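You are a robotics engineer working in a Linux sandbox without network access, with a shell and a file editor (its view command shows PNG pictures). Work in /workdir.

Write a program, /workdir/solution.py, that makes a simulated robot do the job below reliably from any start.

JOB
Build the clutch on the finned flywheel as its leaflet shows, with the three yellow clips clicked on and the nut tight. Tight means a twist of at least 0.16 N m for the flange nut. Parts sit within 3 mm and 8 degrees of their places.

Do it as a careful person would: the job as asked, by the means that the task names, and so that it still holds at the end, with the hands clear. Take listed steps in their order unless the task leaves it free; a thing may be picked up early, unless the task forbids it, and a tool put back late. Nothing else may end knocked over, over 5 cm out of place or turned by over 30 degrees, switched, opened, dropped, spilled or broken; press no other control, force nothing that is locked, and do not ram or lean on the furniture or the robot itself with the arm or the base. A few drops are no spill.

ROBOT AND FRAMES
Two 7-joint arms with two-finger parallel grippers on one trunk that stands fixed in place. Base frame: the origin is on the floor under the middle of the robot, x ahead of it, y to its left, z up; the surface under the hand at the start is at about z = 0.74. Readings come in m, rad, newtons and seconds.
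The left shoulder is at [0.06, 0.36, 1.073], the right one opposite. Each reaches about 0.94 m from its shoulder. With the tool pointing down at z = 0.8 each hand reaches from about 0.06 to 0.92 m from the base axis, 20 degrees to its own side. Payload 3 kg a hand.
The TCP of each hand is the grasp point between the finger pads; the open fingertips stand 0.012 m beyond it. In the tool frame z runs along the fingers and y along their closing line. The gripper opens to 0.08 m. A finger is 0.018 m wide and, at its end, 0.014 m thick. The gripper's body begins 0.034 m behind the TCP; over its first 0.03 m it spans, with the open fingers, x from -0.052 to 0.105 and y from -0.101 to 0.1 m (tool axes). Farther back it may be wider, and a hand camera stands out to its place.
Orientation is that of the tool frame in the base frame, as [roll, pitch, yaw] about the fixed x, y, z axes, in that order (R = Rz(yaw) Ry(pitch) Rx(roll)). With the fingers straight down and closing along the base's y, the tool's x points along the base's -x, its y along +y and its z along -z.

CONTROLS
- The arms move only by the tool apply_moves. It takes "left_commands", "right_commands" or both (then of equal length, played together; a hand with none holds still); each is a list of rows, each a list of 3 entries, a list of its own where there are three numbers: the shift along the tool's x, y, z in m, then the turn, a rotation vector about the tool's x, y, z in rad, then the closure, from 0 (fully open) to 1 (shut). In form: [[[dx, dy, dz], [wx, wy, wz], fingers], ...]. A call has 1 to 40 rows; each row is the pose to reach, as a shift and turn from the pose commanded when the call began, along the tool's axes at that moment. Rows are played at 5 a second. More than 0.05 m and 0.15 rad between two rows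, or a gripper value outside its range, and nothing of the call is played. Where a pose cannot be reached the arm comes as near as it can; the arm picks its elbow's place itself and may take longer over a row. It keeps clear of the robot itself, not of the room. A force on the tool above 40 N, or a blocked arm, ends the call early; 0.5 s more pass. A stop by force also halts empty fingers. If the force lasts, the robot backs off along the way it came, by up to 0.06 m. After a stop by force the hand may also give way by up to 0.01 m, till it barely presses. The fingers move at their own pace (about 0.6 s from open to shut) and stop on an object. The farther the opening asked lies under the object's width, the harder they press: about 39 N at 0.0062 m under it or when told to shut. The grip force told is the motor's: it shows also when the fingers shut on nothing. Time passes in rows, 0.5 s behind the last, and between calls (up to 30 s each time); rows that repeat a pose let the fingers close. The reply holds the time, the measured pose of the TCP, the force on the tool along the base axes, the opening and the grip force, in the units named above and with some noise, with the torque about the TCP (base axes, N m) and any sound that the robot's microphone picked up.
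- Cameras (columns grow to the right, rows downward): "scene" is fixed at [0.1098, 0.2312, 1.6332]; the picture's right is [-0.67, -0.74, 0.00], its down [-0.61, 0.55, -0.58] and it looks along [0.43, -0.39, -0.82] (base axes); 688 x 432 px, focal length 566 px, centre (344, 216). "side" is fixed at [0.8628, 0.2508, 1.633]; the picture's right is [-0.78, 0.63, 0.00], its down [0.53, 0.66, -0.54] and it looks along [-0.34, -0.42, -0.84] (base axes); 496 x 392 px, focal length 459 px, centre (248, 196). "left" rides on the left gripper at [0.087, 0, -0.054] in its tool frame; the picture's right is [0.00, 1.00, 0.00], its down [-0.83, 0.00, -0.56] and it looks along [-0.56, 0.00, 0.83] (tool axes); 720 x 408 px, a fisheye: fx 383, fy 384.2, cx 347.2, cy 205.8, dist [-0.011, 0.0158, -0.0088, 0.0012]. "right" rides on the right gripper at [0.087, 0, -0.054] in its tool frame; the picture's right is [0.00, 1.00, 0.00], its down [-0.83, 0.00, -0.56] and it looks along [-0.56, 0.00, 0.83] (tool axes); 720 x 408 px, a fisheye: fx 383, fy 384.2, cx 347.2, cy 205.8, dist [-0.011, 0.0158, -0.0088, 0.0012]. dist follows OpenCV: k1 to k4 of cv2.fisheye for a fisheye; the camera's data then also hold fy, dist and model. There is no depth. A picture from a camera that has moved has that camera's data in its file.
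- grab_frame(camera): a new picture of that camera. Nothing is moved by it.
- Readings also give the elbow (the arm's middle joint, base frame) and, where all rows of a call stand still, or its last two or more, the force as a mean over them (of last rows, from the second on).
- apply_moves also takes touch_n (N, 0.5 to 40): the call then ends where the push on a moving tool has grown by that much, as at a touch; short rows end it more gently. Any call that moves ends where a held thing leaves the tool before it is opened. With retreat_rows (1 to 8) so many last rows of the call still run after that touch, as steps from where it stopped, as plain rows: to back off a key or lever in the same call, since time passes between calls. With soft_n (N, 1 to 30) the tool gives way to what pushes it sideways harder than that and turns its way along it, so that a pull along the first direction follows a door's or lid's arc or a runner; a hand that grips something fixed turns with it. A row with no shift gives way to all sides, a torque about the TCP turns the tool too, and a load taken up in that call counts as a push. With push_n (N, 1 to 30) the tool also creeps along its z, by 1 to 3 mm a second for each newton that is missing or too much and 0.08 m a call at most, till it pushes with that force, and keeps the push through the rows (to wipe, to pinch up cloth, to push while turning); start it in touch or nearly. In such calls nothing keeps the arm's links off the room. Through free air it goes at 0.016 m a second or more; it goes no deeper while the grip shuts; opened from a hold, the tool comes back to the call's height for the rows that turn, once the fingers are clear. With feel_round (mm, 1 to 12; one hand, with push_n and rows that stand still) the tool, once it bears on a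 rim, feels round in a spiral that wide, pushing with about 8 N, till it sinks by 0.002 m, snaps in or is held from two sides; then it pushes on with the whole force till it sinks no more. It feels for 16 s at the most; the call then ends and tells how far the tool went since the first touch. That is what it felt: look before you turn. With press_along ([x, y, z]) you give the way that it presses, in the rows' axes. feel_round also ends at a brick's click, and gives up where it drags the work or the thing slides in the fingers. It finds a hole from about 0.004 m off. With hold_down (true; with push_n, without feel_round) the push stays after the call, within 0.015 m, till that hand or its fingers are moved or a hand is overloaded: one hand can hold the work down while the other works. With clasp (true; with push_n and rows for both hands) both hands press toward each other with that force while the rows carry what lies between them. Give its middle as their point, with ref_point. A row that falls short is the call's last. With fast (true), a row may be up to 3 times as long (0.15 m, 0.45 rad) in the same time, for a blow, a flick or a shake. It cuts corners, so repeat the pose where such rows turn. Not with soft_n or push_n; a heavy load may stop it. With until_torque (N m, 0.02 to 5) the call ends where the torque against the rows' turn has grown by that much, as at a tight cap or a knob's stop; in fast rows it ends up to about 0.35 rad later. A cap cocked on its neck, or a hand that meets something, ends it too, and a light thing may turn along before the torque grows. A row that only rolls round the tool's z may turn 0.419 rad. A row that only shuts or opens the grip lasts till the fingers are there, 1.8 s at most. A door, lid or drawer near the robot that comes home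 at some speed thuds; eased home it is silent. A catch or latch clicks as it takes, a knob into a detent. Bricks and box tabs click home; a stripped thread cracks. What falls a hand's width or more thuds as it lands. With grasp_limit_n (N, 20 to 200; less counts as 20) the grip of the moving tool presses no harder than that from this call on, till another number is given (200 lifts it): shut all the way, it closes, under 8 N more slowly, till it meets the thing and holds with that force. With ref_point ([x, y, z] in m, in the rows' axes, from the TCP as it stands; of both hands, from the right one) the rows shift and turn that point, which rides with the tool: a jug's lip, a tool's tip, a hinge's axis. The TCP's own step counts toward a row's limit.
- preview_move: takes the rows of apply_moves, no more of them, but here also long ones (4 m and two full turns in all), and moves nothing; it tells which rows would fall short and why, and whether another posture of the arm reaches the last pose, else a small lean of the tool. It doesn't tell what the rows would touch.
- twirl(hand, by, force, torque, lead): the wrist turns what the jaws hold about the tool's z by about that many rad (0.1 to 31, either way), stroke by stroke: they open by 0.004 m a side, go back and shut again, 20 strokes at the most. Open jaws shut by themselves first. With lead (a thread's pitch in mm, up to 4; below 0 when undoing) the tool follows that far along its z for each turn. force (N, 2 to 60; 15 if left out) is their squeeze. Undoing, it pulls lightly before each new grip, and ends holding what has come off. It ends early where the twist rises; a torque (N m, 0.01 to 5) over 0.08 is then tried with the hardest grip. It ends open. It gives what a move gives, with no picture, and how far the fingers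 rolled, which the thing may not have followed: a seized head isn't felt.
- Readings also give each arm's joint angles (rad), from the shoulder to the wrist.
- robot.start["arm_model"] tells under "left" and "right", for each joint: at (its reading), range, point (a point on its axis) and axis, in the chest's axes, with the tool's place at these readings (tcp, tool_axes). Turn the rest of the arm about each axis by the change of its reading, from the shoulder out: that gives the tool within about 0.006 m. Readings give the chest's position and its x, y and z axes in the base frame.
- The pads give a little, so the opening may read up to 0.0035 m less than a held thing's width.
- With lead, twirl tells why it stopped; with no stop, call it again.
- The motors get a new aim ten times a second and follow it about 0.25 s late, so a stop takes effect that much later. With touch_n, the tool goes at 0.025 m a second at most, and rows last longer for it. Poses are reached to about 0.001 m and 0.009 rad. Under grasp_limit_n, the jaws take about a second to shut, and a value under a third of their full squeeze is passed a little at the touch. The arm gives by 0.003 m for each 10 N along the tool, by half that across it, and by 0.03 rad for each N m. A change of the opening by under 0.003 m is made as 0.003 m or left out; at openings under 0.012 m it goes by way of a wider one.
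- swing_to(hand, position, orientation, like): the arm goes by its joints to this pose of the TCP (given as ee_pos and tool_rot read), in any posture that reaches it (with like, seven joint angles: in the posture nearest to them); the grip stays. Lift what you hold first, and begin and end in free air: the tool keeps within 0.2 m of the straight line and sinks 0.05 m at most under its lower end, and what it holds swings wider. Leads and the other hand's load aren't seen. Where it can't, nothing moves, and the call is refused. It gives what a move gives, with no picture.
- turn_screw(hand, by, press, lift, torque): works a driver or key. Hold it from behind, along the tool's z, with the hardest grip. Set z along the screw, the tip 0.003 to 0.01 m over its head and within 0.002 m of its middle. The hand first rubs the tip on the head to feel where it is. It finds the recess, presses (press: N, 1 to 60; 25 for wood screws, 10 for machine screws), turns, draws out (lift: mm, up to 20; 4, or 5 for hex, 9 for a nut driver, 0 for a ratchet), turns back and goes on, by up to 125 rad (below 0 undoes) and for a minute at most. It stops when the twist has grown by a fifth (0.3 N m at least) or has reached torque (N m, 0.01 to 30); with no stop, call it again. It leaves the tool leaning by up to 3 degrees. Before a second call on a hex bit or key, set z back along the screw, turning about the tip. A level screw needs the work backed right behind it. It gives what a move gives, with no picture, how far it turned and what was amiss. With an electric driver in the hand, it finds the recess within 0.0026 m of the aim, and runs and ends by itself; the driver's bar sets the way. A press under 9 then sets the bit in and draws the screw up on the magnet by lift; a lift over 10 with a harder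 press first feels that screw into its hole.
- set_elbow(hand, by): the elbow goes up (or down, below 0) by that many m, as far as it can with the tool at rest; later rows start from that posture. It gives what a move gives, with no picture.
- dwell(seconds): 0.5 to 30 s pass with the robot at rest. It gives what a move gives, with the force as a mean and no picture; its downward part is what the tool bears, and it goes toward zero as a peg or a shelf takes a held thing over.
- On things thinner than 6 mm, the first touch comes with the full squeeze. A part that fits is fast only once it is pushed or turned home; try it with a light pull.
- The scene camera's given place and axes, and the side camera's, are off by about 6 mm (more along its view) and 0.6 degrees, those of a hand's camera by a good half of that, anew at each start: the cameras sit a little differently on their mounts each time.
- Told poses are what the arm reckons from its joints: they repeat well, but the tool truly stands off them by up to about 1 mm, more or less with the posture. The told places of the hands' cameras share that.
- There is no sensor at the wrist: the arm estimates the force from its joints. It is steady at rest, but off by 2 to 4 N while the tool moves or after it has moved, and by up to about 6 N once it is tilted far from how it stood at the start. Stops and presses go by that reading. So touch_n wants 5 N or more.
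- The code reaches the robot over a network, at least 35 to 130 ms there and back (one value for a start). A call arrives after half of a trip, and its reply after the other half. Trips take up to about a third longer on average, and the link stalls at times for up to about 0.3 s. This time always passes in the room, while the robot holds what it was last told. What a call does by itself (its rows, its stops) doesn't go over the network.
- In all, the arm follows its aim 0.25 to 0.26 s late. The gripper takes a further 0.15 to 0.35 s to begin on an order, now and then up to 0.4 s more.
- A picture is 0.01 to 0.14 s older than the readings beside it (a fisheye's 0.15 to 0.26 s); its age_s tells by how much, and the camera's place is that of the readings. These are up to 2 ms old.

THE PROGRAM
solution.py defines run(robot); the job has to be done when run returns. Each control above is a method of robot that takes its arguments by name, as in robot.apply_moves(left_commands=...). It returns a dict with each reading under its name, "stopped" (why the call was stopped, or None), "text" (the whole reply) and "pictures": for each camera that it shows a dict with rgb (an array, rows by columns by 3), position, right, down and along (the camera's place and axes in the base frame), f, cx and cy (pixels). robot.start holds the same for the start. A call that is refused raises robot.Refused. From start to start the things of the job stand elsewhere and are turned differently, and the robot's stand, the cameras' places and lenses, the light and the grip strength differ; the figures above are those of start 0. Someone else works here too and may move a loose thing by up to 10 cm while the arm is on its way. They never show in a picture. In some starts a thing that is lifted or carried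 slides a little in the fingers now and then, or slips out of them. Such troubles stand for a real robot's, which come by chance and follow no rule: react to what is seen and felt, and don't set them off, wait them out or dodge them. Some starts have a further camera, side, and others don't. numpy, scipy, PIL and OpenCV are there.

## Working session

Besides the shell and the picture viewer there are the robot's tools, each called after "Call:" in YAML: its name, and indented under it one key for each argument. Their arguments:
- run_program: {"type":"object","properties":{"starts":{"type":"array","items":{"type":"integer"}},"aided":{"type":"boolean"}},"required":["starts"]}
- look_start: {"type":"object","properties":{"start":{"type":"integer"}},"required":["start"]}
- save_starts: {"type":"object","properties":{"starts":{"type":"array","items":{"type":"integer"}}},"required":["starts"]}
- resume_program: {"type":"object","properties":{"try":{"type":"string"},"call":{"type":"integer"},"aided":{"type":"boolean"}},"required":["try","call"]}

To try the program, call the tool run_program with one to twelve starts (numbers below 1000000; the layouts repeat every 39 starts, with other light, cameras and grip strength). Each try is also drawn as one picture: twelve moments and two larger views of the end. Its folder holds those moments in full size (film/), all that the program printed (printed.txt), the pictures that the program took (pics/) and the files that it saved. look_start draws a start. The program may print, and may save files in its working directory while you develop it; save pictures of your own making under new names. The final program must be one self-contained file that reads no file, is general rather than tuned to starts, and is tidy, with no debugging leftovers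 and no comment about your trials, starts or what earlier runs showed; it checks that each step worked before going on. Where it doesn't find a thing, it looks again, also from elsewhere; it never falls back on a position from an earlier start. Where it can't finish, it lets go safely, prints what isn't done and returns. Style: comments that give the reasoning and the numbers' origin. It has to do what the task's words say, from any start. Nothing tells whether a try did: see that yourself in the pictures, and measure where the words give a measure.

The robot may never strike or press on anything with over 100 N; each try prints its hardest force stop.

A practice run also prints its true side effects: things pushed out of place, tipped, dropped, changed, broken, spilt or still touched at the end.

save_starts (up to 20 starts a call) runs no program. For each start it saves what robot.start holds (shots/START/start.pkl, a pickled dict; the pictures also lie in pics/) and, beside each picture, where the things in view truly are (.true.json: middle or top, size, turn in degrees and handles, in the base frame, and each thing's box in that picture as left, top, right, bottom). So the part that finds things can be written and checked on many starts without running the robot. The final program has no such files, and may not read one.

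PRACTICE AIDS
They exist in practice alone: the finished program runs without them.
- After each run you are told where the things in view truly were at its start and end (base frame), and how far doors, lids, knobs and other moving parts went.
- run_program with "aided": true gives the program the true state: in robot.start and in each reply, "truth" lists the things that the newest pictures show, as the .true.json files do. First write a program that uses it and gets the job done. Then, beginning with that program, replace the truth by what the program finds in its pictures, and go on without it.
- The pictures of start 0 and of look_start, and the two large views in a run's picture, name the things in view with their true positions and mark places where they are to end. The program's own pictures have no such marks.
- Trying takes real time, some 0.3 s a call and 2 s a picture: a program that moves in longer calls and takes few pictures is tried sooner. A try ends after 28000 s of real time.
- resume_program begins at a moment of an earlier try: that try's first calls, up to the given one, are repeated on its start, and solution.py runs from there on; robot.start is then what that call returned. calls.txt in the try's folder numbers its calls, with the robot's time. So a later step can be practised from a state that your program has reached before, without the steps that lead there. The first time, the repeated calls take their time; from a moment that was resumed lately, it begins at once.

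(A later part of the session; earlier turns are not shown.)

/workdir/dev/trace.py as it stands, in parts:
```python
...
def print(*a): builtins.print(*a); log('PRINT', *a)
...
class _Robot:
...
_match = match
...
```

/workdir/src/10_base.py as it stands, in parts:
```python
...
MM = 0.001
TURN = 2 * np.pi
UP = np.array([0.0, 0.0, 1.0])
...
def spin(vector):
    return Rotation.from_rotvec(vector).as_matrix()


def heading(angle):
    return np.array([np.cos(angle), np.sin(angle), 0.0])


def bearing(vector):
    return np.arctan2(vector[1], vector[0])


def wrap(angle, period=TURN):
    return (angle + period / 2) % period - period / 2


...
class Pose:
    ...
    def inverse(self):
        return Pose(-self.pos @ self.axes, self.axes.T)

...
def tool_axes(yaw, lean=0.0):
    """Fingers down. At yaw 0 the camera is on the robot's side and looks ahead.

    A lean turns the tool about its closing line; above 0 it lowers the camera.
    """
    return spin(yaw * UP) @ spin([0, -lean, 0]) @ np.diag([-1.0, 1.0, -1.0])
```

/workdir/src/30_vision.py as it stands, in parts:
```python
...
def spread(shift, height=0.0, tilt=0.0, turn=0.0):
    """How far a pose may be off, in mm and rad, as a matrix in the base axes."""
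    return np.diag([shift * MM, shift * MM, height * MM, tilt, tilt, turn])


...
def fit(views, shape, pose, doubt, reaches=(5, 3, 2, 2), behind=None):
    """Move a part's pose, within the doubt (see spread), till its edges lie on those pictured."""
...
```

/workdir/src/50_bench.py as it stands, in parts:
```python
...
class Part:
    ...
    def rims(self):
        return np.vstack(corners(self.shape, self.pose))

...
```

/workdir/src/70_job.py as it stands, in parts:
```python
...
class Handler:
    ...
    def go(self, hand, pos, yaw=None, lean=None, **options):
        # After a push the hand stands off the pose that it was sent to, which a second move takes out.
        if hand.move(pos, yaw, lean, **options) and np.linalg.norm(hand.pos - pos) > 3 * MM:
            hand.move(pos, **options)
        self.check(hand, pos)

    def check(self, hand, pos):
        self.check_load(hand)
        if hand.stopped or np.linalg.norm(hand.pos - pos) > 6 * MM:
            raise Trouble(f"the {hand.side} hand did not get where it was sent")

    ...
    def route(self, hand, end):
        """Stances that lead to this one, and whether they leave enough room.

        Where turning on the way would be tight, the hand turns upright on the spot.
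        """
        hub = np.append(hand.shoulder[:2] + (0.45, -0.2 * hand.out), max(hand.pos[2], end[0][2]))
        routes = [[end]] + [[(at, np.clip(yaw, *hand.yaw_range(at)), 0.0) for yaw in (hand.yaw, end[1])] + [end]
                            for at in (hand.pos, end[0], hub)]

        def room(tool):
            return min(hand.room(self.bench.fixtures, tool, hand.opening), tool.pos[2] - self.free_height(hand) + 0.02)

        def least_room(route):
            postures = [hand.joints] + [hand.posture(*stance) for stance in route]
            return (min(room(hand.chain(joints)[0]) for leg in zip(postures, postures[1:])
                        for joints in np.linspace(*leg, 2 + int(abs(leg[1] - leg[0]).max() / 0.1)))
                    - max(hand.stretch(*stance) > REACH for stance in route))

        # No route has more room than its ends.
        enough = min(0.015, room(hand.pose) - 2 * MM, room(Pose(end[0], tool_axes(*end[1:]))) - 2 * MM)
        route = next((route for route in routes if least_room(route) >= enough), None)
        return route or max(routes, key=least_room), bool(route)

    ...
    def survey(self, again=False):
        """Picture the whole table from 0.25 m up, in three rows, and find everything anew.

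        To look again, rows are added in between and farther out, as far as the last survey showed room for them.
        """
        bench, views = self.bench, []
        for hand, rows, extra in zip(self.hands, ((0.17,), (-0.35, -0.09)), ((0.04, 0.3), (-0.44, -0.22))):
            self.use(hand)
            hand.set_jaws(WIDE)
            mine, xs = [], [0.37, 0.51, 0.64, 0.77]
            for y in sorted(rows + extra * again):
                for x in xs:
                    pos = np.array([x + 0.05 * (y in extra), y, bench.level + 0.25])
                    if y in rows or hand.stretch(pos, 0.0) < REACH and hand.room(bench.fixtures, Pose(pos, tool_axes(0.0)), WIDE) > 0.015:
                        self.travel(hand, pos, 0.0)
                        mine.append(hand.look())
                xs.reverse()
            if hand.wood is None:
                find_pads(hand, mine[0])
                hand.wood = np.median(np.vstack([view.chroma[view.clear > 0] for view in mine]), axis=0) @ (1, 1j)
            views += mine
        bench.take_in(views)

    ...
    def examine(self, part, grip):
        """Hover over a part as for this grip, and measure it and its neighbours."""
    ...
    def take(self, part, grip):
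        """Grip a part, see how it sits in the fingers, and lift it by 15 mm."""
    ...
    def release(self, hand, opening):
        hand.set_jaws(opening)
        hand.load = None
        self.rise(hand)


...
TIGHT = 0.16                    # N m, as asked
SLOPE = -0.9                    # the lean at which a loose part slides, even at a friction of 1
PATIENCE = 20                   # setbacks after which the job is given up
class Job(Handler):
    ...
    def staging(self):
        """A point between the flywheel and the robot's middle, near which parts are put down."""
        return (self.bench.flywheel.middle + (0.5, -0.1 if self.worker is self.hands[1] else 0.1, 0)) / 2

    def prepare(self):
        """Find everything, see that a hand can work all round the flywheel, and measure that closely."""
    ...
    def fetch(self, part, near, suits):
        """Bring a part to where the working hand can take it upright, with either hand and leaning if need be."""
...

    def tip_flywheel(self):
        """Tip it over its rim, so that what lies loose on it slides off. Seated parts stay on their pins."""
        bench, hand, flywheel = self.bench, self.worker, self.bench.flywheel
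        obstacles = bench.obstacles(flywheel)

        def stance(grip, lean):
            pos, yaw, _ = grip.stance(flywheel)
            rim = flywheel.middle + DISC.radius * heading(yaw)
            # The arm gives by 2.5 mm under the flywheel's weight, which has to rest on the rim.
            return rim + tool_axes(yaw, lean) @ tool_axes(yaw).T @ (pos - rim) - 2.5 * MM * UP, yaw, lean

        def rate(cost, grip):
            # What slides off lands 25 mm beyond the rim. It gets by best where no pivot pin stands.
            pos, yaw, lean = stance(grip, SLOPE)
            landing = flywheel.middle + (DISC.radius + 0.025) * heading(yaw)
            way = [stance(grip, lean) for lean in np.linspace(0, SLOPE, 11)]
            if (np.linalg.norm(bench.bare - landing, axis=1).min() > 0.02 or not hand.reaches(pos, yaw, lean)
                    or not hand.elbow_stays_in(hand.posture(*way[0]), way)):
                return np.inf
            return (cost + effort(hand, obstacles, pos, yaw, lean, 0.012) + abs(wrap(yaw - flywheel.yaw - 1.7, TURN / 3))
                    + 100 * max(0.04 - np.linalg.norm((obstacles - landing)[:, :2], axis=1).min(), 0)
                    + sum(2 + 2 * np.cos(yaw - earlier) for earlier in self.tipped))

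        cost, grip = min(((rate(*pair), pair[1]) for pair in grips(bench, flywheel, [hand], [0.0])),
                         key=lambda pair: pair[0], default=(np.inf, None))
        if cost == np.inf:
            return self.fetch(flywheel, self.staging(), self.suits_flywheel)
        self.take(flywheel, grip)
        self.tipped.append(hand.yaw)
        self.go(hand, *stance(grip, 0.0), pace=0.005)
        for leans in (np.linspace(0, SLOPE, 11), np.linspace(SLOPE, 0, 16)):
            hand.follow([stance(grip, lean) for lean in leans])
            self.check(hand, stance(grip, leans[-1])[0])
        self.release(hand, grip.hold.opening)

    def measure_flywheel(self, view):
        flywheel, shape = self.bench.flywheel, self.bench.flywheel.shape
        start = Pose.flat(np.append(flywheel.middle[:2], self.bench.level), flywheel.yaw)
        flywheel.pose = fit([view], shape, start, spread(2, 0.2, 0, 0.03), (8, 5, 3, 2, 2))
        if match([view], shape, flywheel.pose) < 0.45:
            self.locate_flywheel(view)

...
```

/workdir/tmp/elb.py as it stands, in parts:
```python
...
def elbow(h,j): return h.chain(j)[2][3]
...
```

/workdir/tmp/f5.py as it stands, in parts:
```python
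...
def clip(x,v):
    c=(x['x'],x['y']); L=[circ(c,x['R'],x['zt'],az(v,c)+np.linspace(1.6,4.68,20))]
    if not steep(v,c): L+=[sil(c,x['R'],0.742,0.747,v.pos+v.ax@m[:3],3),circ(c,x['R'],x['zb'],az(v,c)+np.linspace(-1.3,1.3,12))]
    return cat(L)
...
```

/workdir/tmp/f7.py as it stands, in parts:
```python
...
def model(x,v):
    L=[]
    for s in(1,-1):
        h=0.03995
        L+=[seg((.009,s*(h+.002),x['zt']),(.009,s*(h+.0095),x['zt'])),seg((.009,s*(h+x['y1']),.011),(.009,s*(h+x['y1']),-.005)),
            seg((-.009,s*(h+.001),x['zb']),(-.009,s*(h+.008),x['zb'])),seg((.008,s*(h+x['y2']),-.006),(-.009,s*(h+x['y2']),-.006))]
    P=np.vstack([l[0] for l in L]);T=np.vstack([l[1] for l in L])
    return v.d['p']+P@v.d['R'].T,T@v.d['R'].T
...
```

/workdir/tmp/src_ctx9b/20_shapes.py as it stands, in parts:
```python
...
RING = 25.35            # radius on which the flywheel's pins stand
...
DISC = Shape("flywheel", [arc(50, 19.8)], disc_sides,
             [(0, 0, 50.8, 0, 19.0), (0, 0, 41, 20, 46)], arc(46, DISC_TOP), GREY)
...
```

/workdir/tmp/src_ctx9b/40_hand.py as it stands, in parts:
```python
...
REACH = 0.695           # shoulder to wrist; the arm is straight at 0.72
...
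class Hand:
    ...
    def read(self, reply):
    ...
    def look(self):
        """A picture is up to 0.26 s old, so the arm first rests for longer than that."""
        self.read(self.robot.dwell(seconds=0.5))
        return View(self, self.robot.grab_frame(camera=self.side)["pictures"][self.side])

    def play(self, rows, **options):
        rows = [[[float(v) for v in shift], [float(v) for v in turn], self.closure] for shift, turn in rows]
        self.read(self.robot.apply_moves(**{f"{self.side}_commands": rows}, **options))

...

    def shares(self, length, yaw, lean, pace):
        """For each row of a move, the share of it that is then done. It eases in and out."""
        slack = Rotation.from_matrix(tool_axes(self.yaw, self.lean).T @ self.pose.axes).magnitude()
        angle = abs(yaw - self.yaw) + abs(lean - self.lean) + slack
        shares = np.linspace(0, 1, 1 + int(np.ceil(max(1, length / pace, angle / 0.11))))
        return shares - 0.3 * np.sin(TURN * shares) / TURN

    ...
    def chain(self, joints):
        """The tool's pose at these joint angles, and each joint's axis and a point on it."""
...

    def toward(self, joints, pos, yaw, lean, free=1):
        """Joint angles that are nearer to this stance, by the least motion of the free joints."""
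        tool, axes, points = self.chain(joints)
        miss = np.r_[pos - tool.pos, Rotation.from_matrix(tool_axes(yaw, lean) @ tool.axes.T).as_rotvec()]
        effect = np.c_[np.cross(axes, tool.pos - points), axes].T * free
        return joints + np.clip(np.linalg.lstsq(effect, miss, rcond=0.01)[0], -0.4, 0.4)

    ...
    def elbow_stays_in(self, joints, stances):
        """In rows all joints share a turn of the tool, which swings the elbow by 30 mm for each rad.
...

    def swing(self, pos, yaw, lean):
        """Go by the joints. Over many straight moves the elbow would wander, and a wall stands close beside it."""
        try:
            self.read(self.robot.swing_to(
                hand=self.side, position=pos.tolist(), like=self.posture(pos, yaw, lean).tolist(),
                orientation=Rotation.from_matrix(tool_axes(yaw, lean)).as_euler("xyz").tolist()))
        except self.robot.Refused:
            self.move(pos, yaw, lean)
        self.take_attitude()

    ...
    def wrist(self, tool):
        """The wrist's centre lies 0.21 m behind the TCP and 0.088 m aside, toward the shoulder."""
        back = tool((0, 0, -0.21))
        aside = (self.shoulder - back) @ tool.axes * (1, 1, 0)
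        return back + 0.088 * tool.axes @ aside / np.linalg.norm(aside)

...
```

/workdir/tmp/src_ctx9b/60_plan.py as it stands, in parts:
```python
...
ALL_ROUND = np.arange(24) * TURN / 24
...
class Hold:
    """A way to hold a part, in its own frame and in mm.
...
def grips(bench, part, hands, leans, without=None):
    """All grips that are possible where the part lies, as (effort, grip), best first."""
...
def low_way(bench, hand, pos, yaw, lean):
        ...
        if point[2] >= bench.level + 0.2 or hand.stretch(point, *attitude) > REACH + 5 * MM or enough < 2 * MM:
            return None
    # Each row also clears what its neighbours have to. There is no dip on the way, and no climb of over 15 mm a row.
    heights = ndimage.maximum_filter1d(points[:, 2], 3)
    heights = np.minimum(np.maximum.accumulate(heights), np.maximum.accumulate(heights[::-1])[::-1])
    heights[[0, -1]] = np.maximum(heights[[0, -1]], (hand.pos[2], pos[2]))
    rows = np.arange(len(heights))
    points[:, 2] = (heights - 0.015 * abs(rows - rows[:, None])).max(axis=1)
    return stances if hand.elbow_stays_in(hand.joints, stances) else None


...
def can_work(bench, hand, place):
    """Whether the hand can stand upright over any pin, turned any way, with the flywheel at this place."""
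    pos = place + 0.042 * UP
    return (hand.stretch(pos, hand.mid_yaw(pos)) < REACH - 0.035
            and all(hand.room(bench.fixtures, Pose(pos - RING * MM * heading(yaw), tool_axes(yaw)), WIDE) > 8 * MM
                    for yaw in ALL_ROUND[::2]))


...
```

```bash
cd /workdir && python3 - <<'E'
def sub(f,a,b,n=1):
    s=open(f).read(); assert s.count(a)==n,(f,a,s.count(a)); open(f,'w').write(s.replace(a,b))
f='src/40_hand.py'
s=open(f).read()
a=s.index("    def toward("); b=s.index("    def swing(")
s=s[:a]+'''    def toward(self, joints, goal, free=1):
        """Joint angles that bring the tool nearer to this pose, by the least motion of the free joints."""
        tool, axes, points = self.chain(joints)
        miss = np.r_[goal.pos - tool.pos, Rotation.from_matrix(goal.axes @ tool.axes.T).as_rotvec()]
        effect = np.c_[np.cross(axes, tool.pos - points), axes].T * free
        return joints + np.clip(np.linalg.lstsq(effect, miss, rcond=0.01)[0], -0.4, 0.4)

    def posture(self, pos, yaw, lean):
        """Joint angles for this stance with the upper arm untwisted, which keeps the elbow on top."""
        ahead, goal = bearing(pos - self.shoulder), tool_pose(pos, yaw, lean)
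        joints = np.array([-self.out * ahead, 0.4, 0, 2.0, 0, 0.75, -self.out * (ahead - yaw)])
        for _ in range(10):
            joints = self.toward(joints, goal, free=(1, 1, 0, 1, 1, 1, 1))
        return np.clip(joints, *self.model["range"].T)

    def can_follow(self, joints, poses):
        """Whether rows through these poses keep the joints off their stops, and the elbow off the wall.

        In rows all joints share a turn of the tool, which swings the elbow by 30 mm for each rad.
        The wall stands 0.17 m beside the shoulder, and the forearm takes 0.11 m of that.
        """
        def outward(joints):
            return self.out * (self.chain(joints)[2][3, 1] - self.shoulder[1])

        most = max(outward(joints), 0.035) + 5 * MM
        for pose in poses:
            joints = self.toward(joints, pose)
            if outward(joints) > most or (joints != np.clip(joints, *self.model["range"].T)).any():
                return False
        return True

'''+s[b:]
open(f,'w').write(s)
sub('src/10_base.py','''np.diag([-1.0, 1.0, -1.0])
''','''np.diag([-1.0, 1.0, -1.0])


def tool_pose(pos, yaw, lean=0.0):
    """The tool's pose at a stance, which is its position, yaw and lean."""
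    return Pose(pos, tool_axes(yaw, lean))
''')
sub(f,'''    def shares(self''','''    def pass_through(self, poses):
        """The same for any poses of the tool."""
        steps = [self.pose.inverse() @ pose for pose in poses]
        self.play([(step.pos, Rotation.from_matrix(step.axes).as_rotvec()) for step in steps])

    def shares(self''')
sub('src/60_plan.py','hand.elbow_stays_in(hand.joints, stances)','hand.can_follow(hand.joints, [tool_pose(*stance) for stance in stances])')
import re,glob
for g in glob.glob('src/[4-7]*.py'):
    s=open(g).read()
    s2=re.sub(r'Pose\(pos, tool_axes\(yaw, lean\)\)','tool_pose(pos, yaw, lean)',s)
    s2=s2.replace('Pose(pos, tool_axes(0.0))','tool_pose(pos, 0.0)').replace('Pose(end[0], tool_axes(*end[1:]))','tool_pose(*end)').replace('Pose(pos - RING * MM * heading(yaw), tool_axes(yaw))','tool_pose(pos - RING * MM * heading(yaw), yaw)')
    open(g,'w').write(s2)
f='src/70_job.py'
s=open(f).read()
a=s.index("    def tip_flywheel("); b=s.index("    def measure_flywheel(")
s=s[:a]+'''    def tip_flywheel(self):
        """Tip it over its rim, so that what lies loose on it slides off. Seated parts stay on their pins.

        It is tipped along the jaws' closing line; across that line it would only swivel between the pads.
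        """
        bench, hand, flywheel = self.bench, self.worker, self.bench.flywheel
        obstacles = bench.obstacles(flywheel)

        def path(grip, toward):
            # The arm gives by 2 mm under the flywheel's weight, which is to rest on the rim.
            rim, hinge = flywheel.middle + DISC.radius * heading(toward), heading(toward + np.pi / 2)
            return [Pose(rim - 2 * MM * UP, spin(angle * hinge)) @ Pose(-rim) @ tool_pose(*grip.stance(flywheel))
                    for angle in np.linspace(0, SLOPE, 13)]

        def rate(cost, grip, toward):
            # What slides off lands 25 mm beyond the rim. It gets by best where no pivot pin stands.
            poses, landing = path(grip, toward), flywheel.middle + (DISC.radius + 0.025) * heading(toward)
            if (np.linalg.norm(bench.bare - landing, axis=1).min() > 0.02
                    or min(hand.room(obstacles, pose, grip.hold.width) for pose in poses[::3]) < 5 * MM
                    or np.linalg.norm(hand.wrist(poses[-1]) - hand.shoulder) > REACH
                    or not hand.can_follow(hand.posture(*grip.stance(flywheel)), poses)):
                return np.inf
            return (cost + abs(wrap(toward - flywheel.yaw - 1.7, TURN / 3))
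                    + 100 * max(0.04 - np.linalg.norm((obstacles - landing)[:, :2], axis=1).min(), 0)
                    + sum(2 + 2 * np.cos(toward - earlier) for earlier in self.tipped))

        plans = [(cost, grip, grip.stance(flywheel)[1] + side)
                 for cost, grip in grips(bench, flywheel, [hand], [0.0]) for side in (np.pi / 2, -np.pi / 2)]
        cost, grip, toward = min(((rate(*plan), *plan[1:]) for plan in plans), key=lambda plan: plan[0], default=[np.inf] * 3)
        if cost == np.inf:
            return self.fetch(flywheel, self.staging(), self.suits_flywheel)
        self.take(flywheel, grip)
        self.tipped.append(toward)
        poses = path(grip, toward)
        self.go(hand, poses[0].pos + 2 * MM * UP, pace=0.005)
        hand.pass_through(poses + poses[-1:] * 4 + poses[::-1])
        self.check(hand, poses[0].pos)
        self.release(hand, grip.hold.opening)

'''+s[b:]
open(f,'w').write(s)
sub(f,'SLOPE = -0.9                    # the lean at which a loose part slides, even at a friction of 1','SLOPE = 0.85                    # the tilt at which a loose part slides, even at a friction of 1')
E
cat > tmp/tip.py <<'E'
def run(robot):
    robot=_Robot(robot); job=Job(robot); b=job.bench
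    job.prepare(); hand=job.worker
    real=holds
    f=hand.pass_through
    def follow(st):
        for i in range(0,len(st),5):
            f(st[i:i+5]); v=hand.look(); sh=b.flywheel.shape
            ps_=[fit([v],sh,v.tool@Pose((0,0,0.008))@Pose(axes=spin((a,0,0)))@Pose((0,0,-0.008))@hand.load.held,spread(1,1,0.05,0.02)) for a in np.arange(-0.5,0.51,0.1)]
            p=max(ps_,key=lambda p:_match([v],sh,p))
            print('tool %.2f'%(np.pi-hand.pose.tilt),'F',hand.force,'o %.1f'%(hand.opening*1e3),'tilt %.2f m%.2f'%(p.tilt,_match([v],sh,p)),'low %.1f'%(1000*(Part(sh,p).rims()[:,2].min()-b.level)),hand.elbow[1],hand.stopped)
    hand.pass_through=follow
    job.tip_flywheel()
    job.examine(b.flywheel,grips(b,b.flywheel,[hand],[0.0])[0][1])
    globals()['holds']=lambda bench,part: [Hold((0,0,63),ALL_ROUND,24,8)] if part is bench.flywheel else real(bench,part)
    job.tip_flywheel()
E
dev/build.sh dev/trace.py tmp/tip.py
```

```text
(no output)
```

Call:
run_program:
  starts: [106]

```text
start 106: the program ran to its end; ended at 160 s after 127 calls; force stops 0; side effects: none; picture: runs/043_start106/film.png
truly, at the start (base frame, m): finned flywheel middle [0.638, -0.116, 0.776], turned 56.0 degrees; copper shim middle [0.645, 0.086, 0.756], turned -90.0 degrees; clutch shoe middle [0.776, -0.131, 0.746], turned -175.0 degrees; copper shim middle [0.645, 0.04, 0.756], turned -90.0 degrees; clutch shoe middle [0.797, 0.043, 0.746], turned 16.0 degrees; copper shim middle [0.645, -0.006, 0.756], turned -90.0 degrees; clutch shoe middle [0.784, -0.24, 0.746], turned -170.0 degrees; bronze bush middle [0.549, -0.379, 0.756], turned -171.0 degrees; clutch drum middle [0.774, -0.361, 0.76], turned -144.0 degrees; pivot clip middle [0.585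, -0.331, 0.744], turned -74.0 degrees; pivot clip middle [0.716, -0.008, 0.744], turned -115.0 degrees; pivot clip middle [0.486, -0.306, 0.744], turned -173.0 degrees; flange nut middle [0.823, -0.046, 0.747], turned -3.0 degrees; valve cap middle [0.645, 0.281, 0.751], turned -90.0 degrees; valve cap middle [0.645, 0.353, 0.751], turned -90.0 degrees
truly, at the end (base frame, m): finned flywheel middle [0.636, -0.116, 0.776], turned 58.0 degrees; copper shim middle [0.645, 0.086, 0.756], turned -90.0 degrees; clutch shoe middle [0.776, -0.131, 0.746], turned -175.0 degrees; copper shim middle [0.645, 0.04, 0.756], turned -90.0 degrees; clutch shoe middle [0.797, 0.043, 0.746], turned 16.0 degrees; copper shim middle [0.645, -0.006, 0.756], turned -90.0 degrees; clutch shoe middle [0.784, -0.24, 0.746], turned -170.0 degrees; bronze bush middle [0.549, -0.379, 0.756], turned -171.0 degrees; clutch drum middle [0.774, -0.361, 0.76], turned -144.0 degrees; pivot clip middle [0.585, -0.331, 0.744], turned -74.0 degrees; pivot clip middle [0.716, -0.008, 0.744], turned -115.0 degrees; pivot clip middle [0.486, -0.306, 0.744], turned -173.0 degrees; flange nut middle [0.823, -0.046, 0.747], turned -3.0 degrees; clutch leaflet middle [0.963, -0.136, 0.873], turned -90.0 degrees; valve cap middle [0.645, 0.353, 0.751], turned -90.0 degrees; valve cap middle [0.645, 0.425, 0.751], turned -90.0 degrees
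tool 0.28 F [-0.8 -1.5 -0.2] o 11.8 tilt 0.27 m0.88 low -0.1 -0.212 None
tool 0.64 F [0.3 0.  2.1] o 11.8 tilt 0.64 m0.87 low -0.5 -0.156 None
tool 0.85 F [ 0.1 -1.2  6.2] o 11.8 tilt 0.85 m0.76 low -0.5 -0.1262 None
tool 0.71 F [ 1.3 -0.6  8.2] o 11.8 tilt 0.70 m0.86 low -0.5 -0.1471 None
tool 0.35 F [-0.6 -2.2  8. ] o 11.8 tilt 0.33 m0.84 low -0.0 -0.202 None
tool 0.00 F [-4.6  0.7 10. ] o 11.8 tilt 0.00 m0.91 low 0.1 -0.2571 None
tool 0.28 F [-0.4  0.9 -4.2] o 7.4 tilt 0.27 m0.78 low 0.1 -0.3079 None
tool 0.64 F [-0.5 -0.1  0.3] o 7.4 tilt 0.63 m0.77 low -0.1 -0.3609 None
tool 0.85 F [-1.1 -0.6  4.4] o 7.4 tilt 0.85 m0.71 low 0.3 -0.3899 None
tool 0.71 F [-1.2  0.7  8. ] o 7.4 tilt 0.70 m0.81 low -0.1 -0.3713 None
tool 0.35 F [-3.2  1.9  7.4] o 7.4 tilt 0.32 m0.80 low 0.0 -0.319 None
tool 0.00 F [ 1.7 -2.2  4.7] o 7.4 tilt 0.00 m0.86 low 0.1 -0.2632 None
```

```bash
cd /workdir; ls src dev tmp | head -150; wc -l src/*; cat dev/build.sh; cat tmp/pat.py
```

```text
dev:
ba.py
build.sh
draw.py
exp10.py
exp3.py
exp4.py
exp5.py
exp6.py
exp7.py
exp8.py
exp9.py
explib.py
explib2.py
fal.sh
geo.py
load.py
mont.py
offline.py
offs.py
replay.py
res.py
resume.py
sum.sh
trace.py

src:
10_base.py
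20_shapes.py
30_vision.py
40_hand.py
50_bench.py
60_plan.py
70_job.py

tmp:
a.png
a.py
ba43.pkl
c1.py
c2.py
c3.py
c4.py
e1.py
e2.py
e3.py
e4.py
e5.py
elb.py
f1.py
f2.py
f3.py
f4.py
f5.py
f6.py
f7.py
fall.py
g1.py
g2.py
g3.py
g4.py
g5.py
g6.py
h1.py
h2.py
h3.py
h4.py
i1.py
j1.py
j2.py
j3.py
j4.py
j5.py
k1.py
k2.py
k3.py
k4.py
k5.py
l.py
lay.py
layout.py
lc.png
lc.py
m.png
m0.png
m1.pkl
m1.png
m1.py
m2.png
m2.py
m2_0.pkl
m2_1.pkl
m3.png
m3.py
m4.py
m5.py
m6.py
m7.py
m8.py
m9.py
map.py
map40.pkl
map46.pkl
map48.pkl
map52.pkl
map55.pkl
map57.pkl
map58.pkl
map60.pkl
map63.pkl
map66.pkl
map68.pkl
map74.pkl
mount0.pkl
n.py
o.png
o0
o1
o41.png
o44.png
ov0.png
ov1.png
ov2.png
ov3.png
ov4.png
overview.py
pat.py
reach.py
res.py
s0.pkl
spot0.pkl
spot1.pkl
src_ctx7
src_ctx8a
src_ctx9a
src_ctx9b
st.py
sw.py
tip.py
v.png
v.py
x0.pkl
x1.pkl
z.py
    86 src/10_base.py
   212 src/20_shapes.py
   300 src/30_vision.py
   210 src/40_hand.py
   255 src/50_bench.py
   254 src/60_plan.py
   788 src/70_job.py
  2105 total
#!/bin/bash
# build.sh extra.py ... : core + extras -> solution.py
cd /workdir; cat src/[1-8]*.py "$@" > solution.py; python3 -m py_compile solution.py
PATIENCE = 7
```

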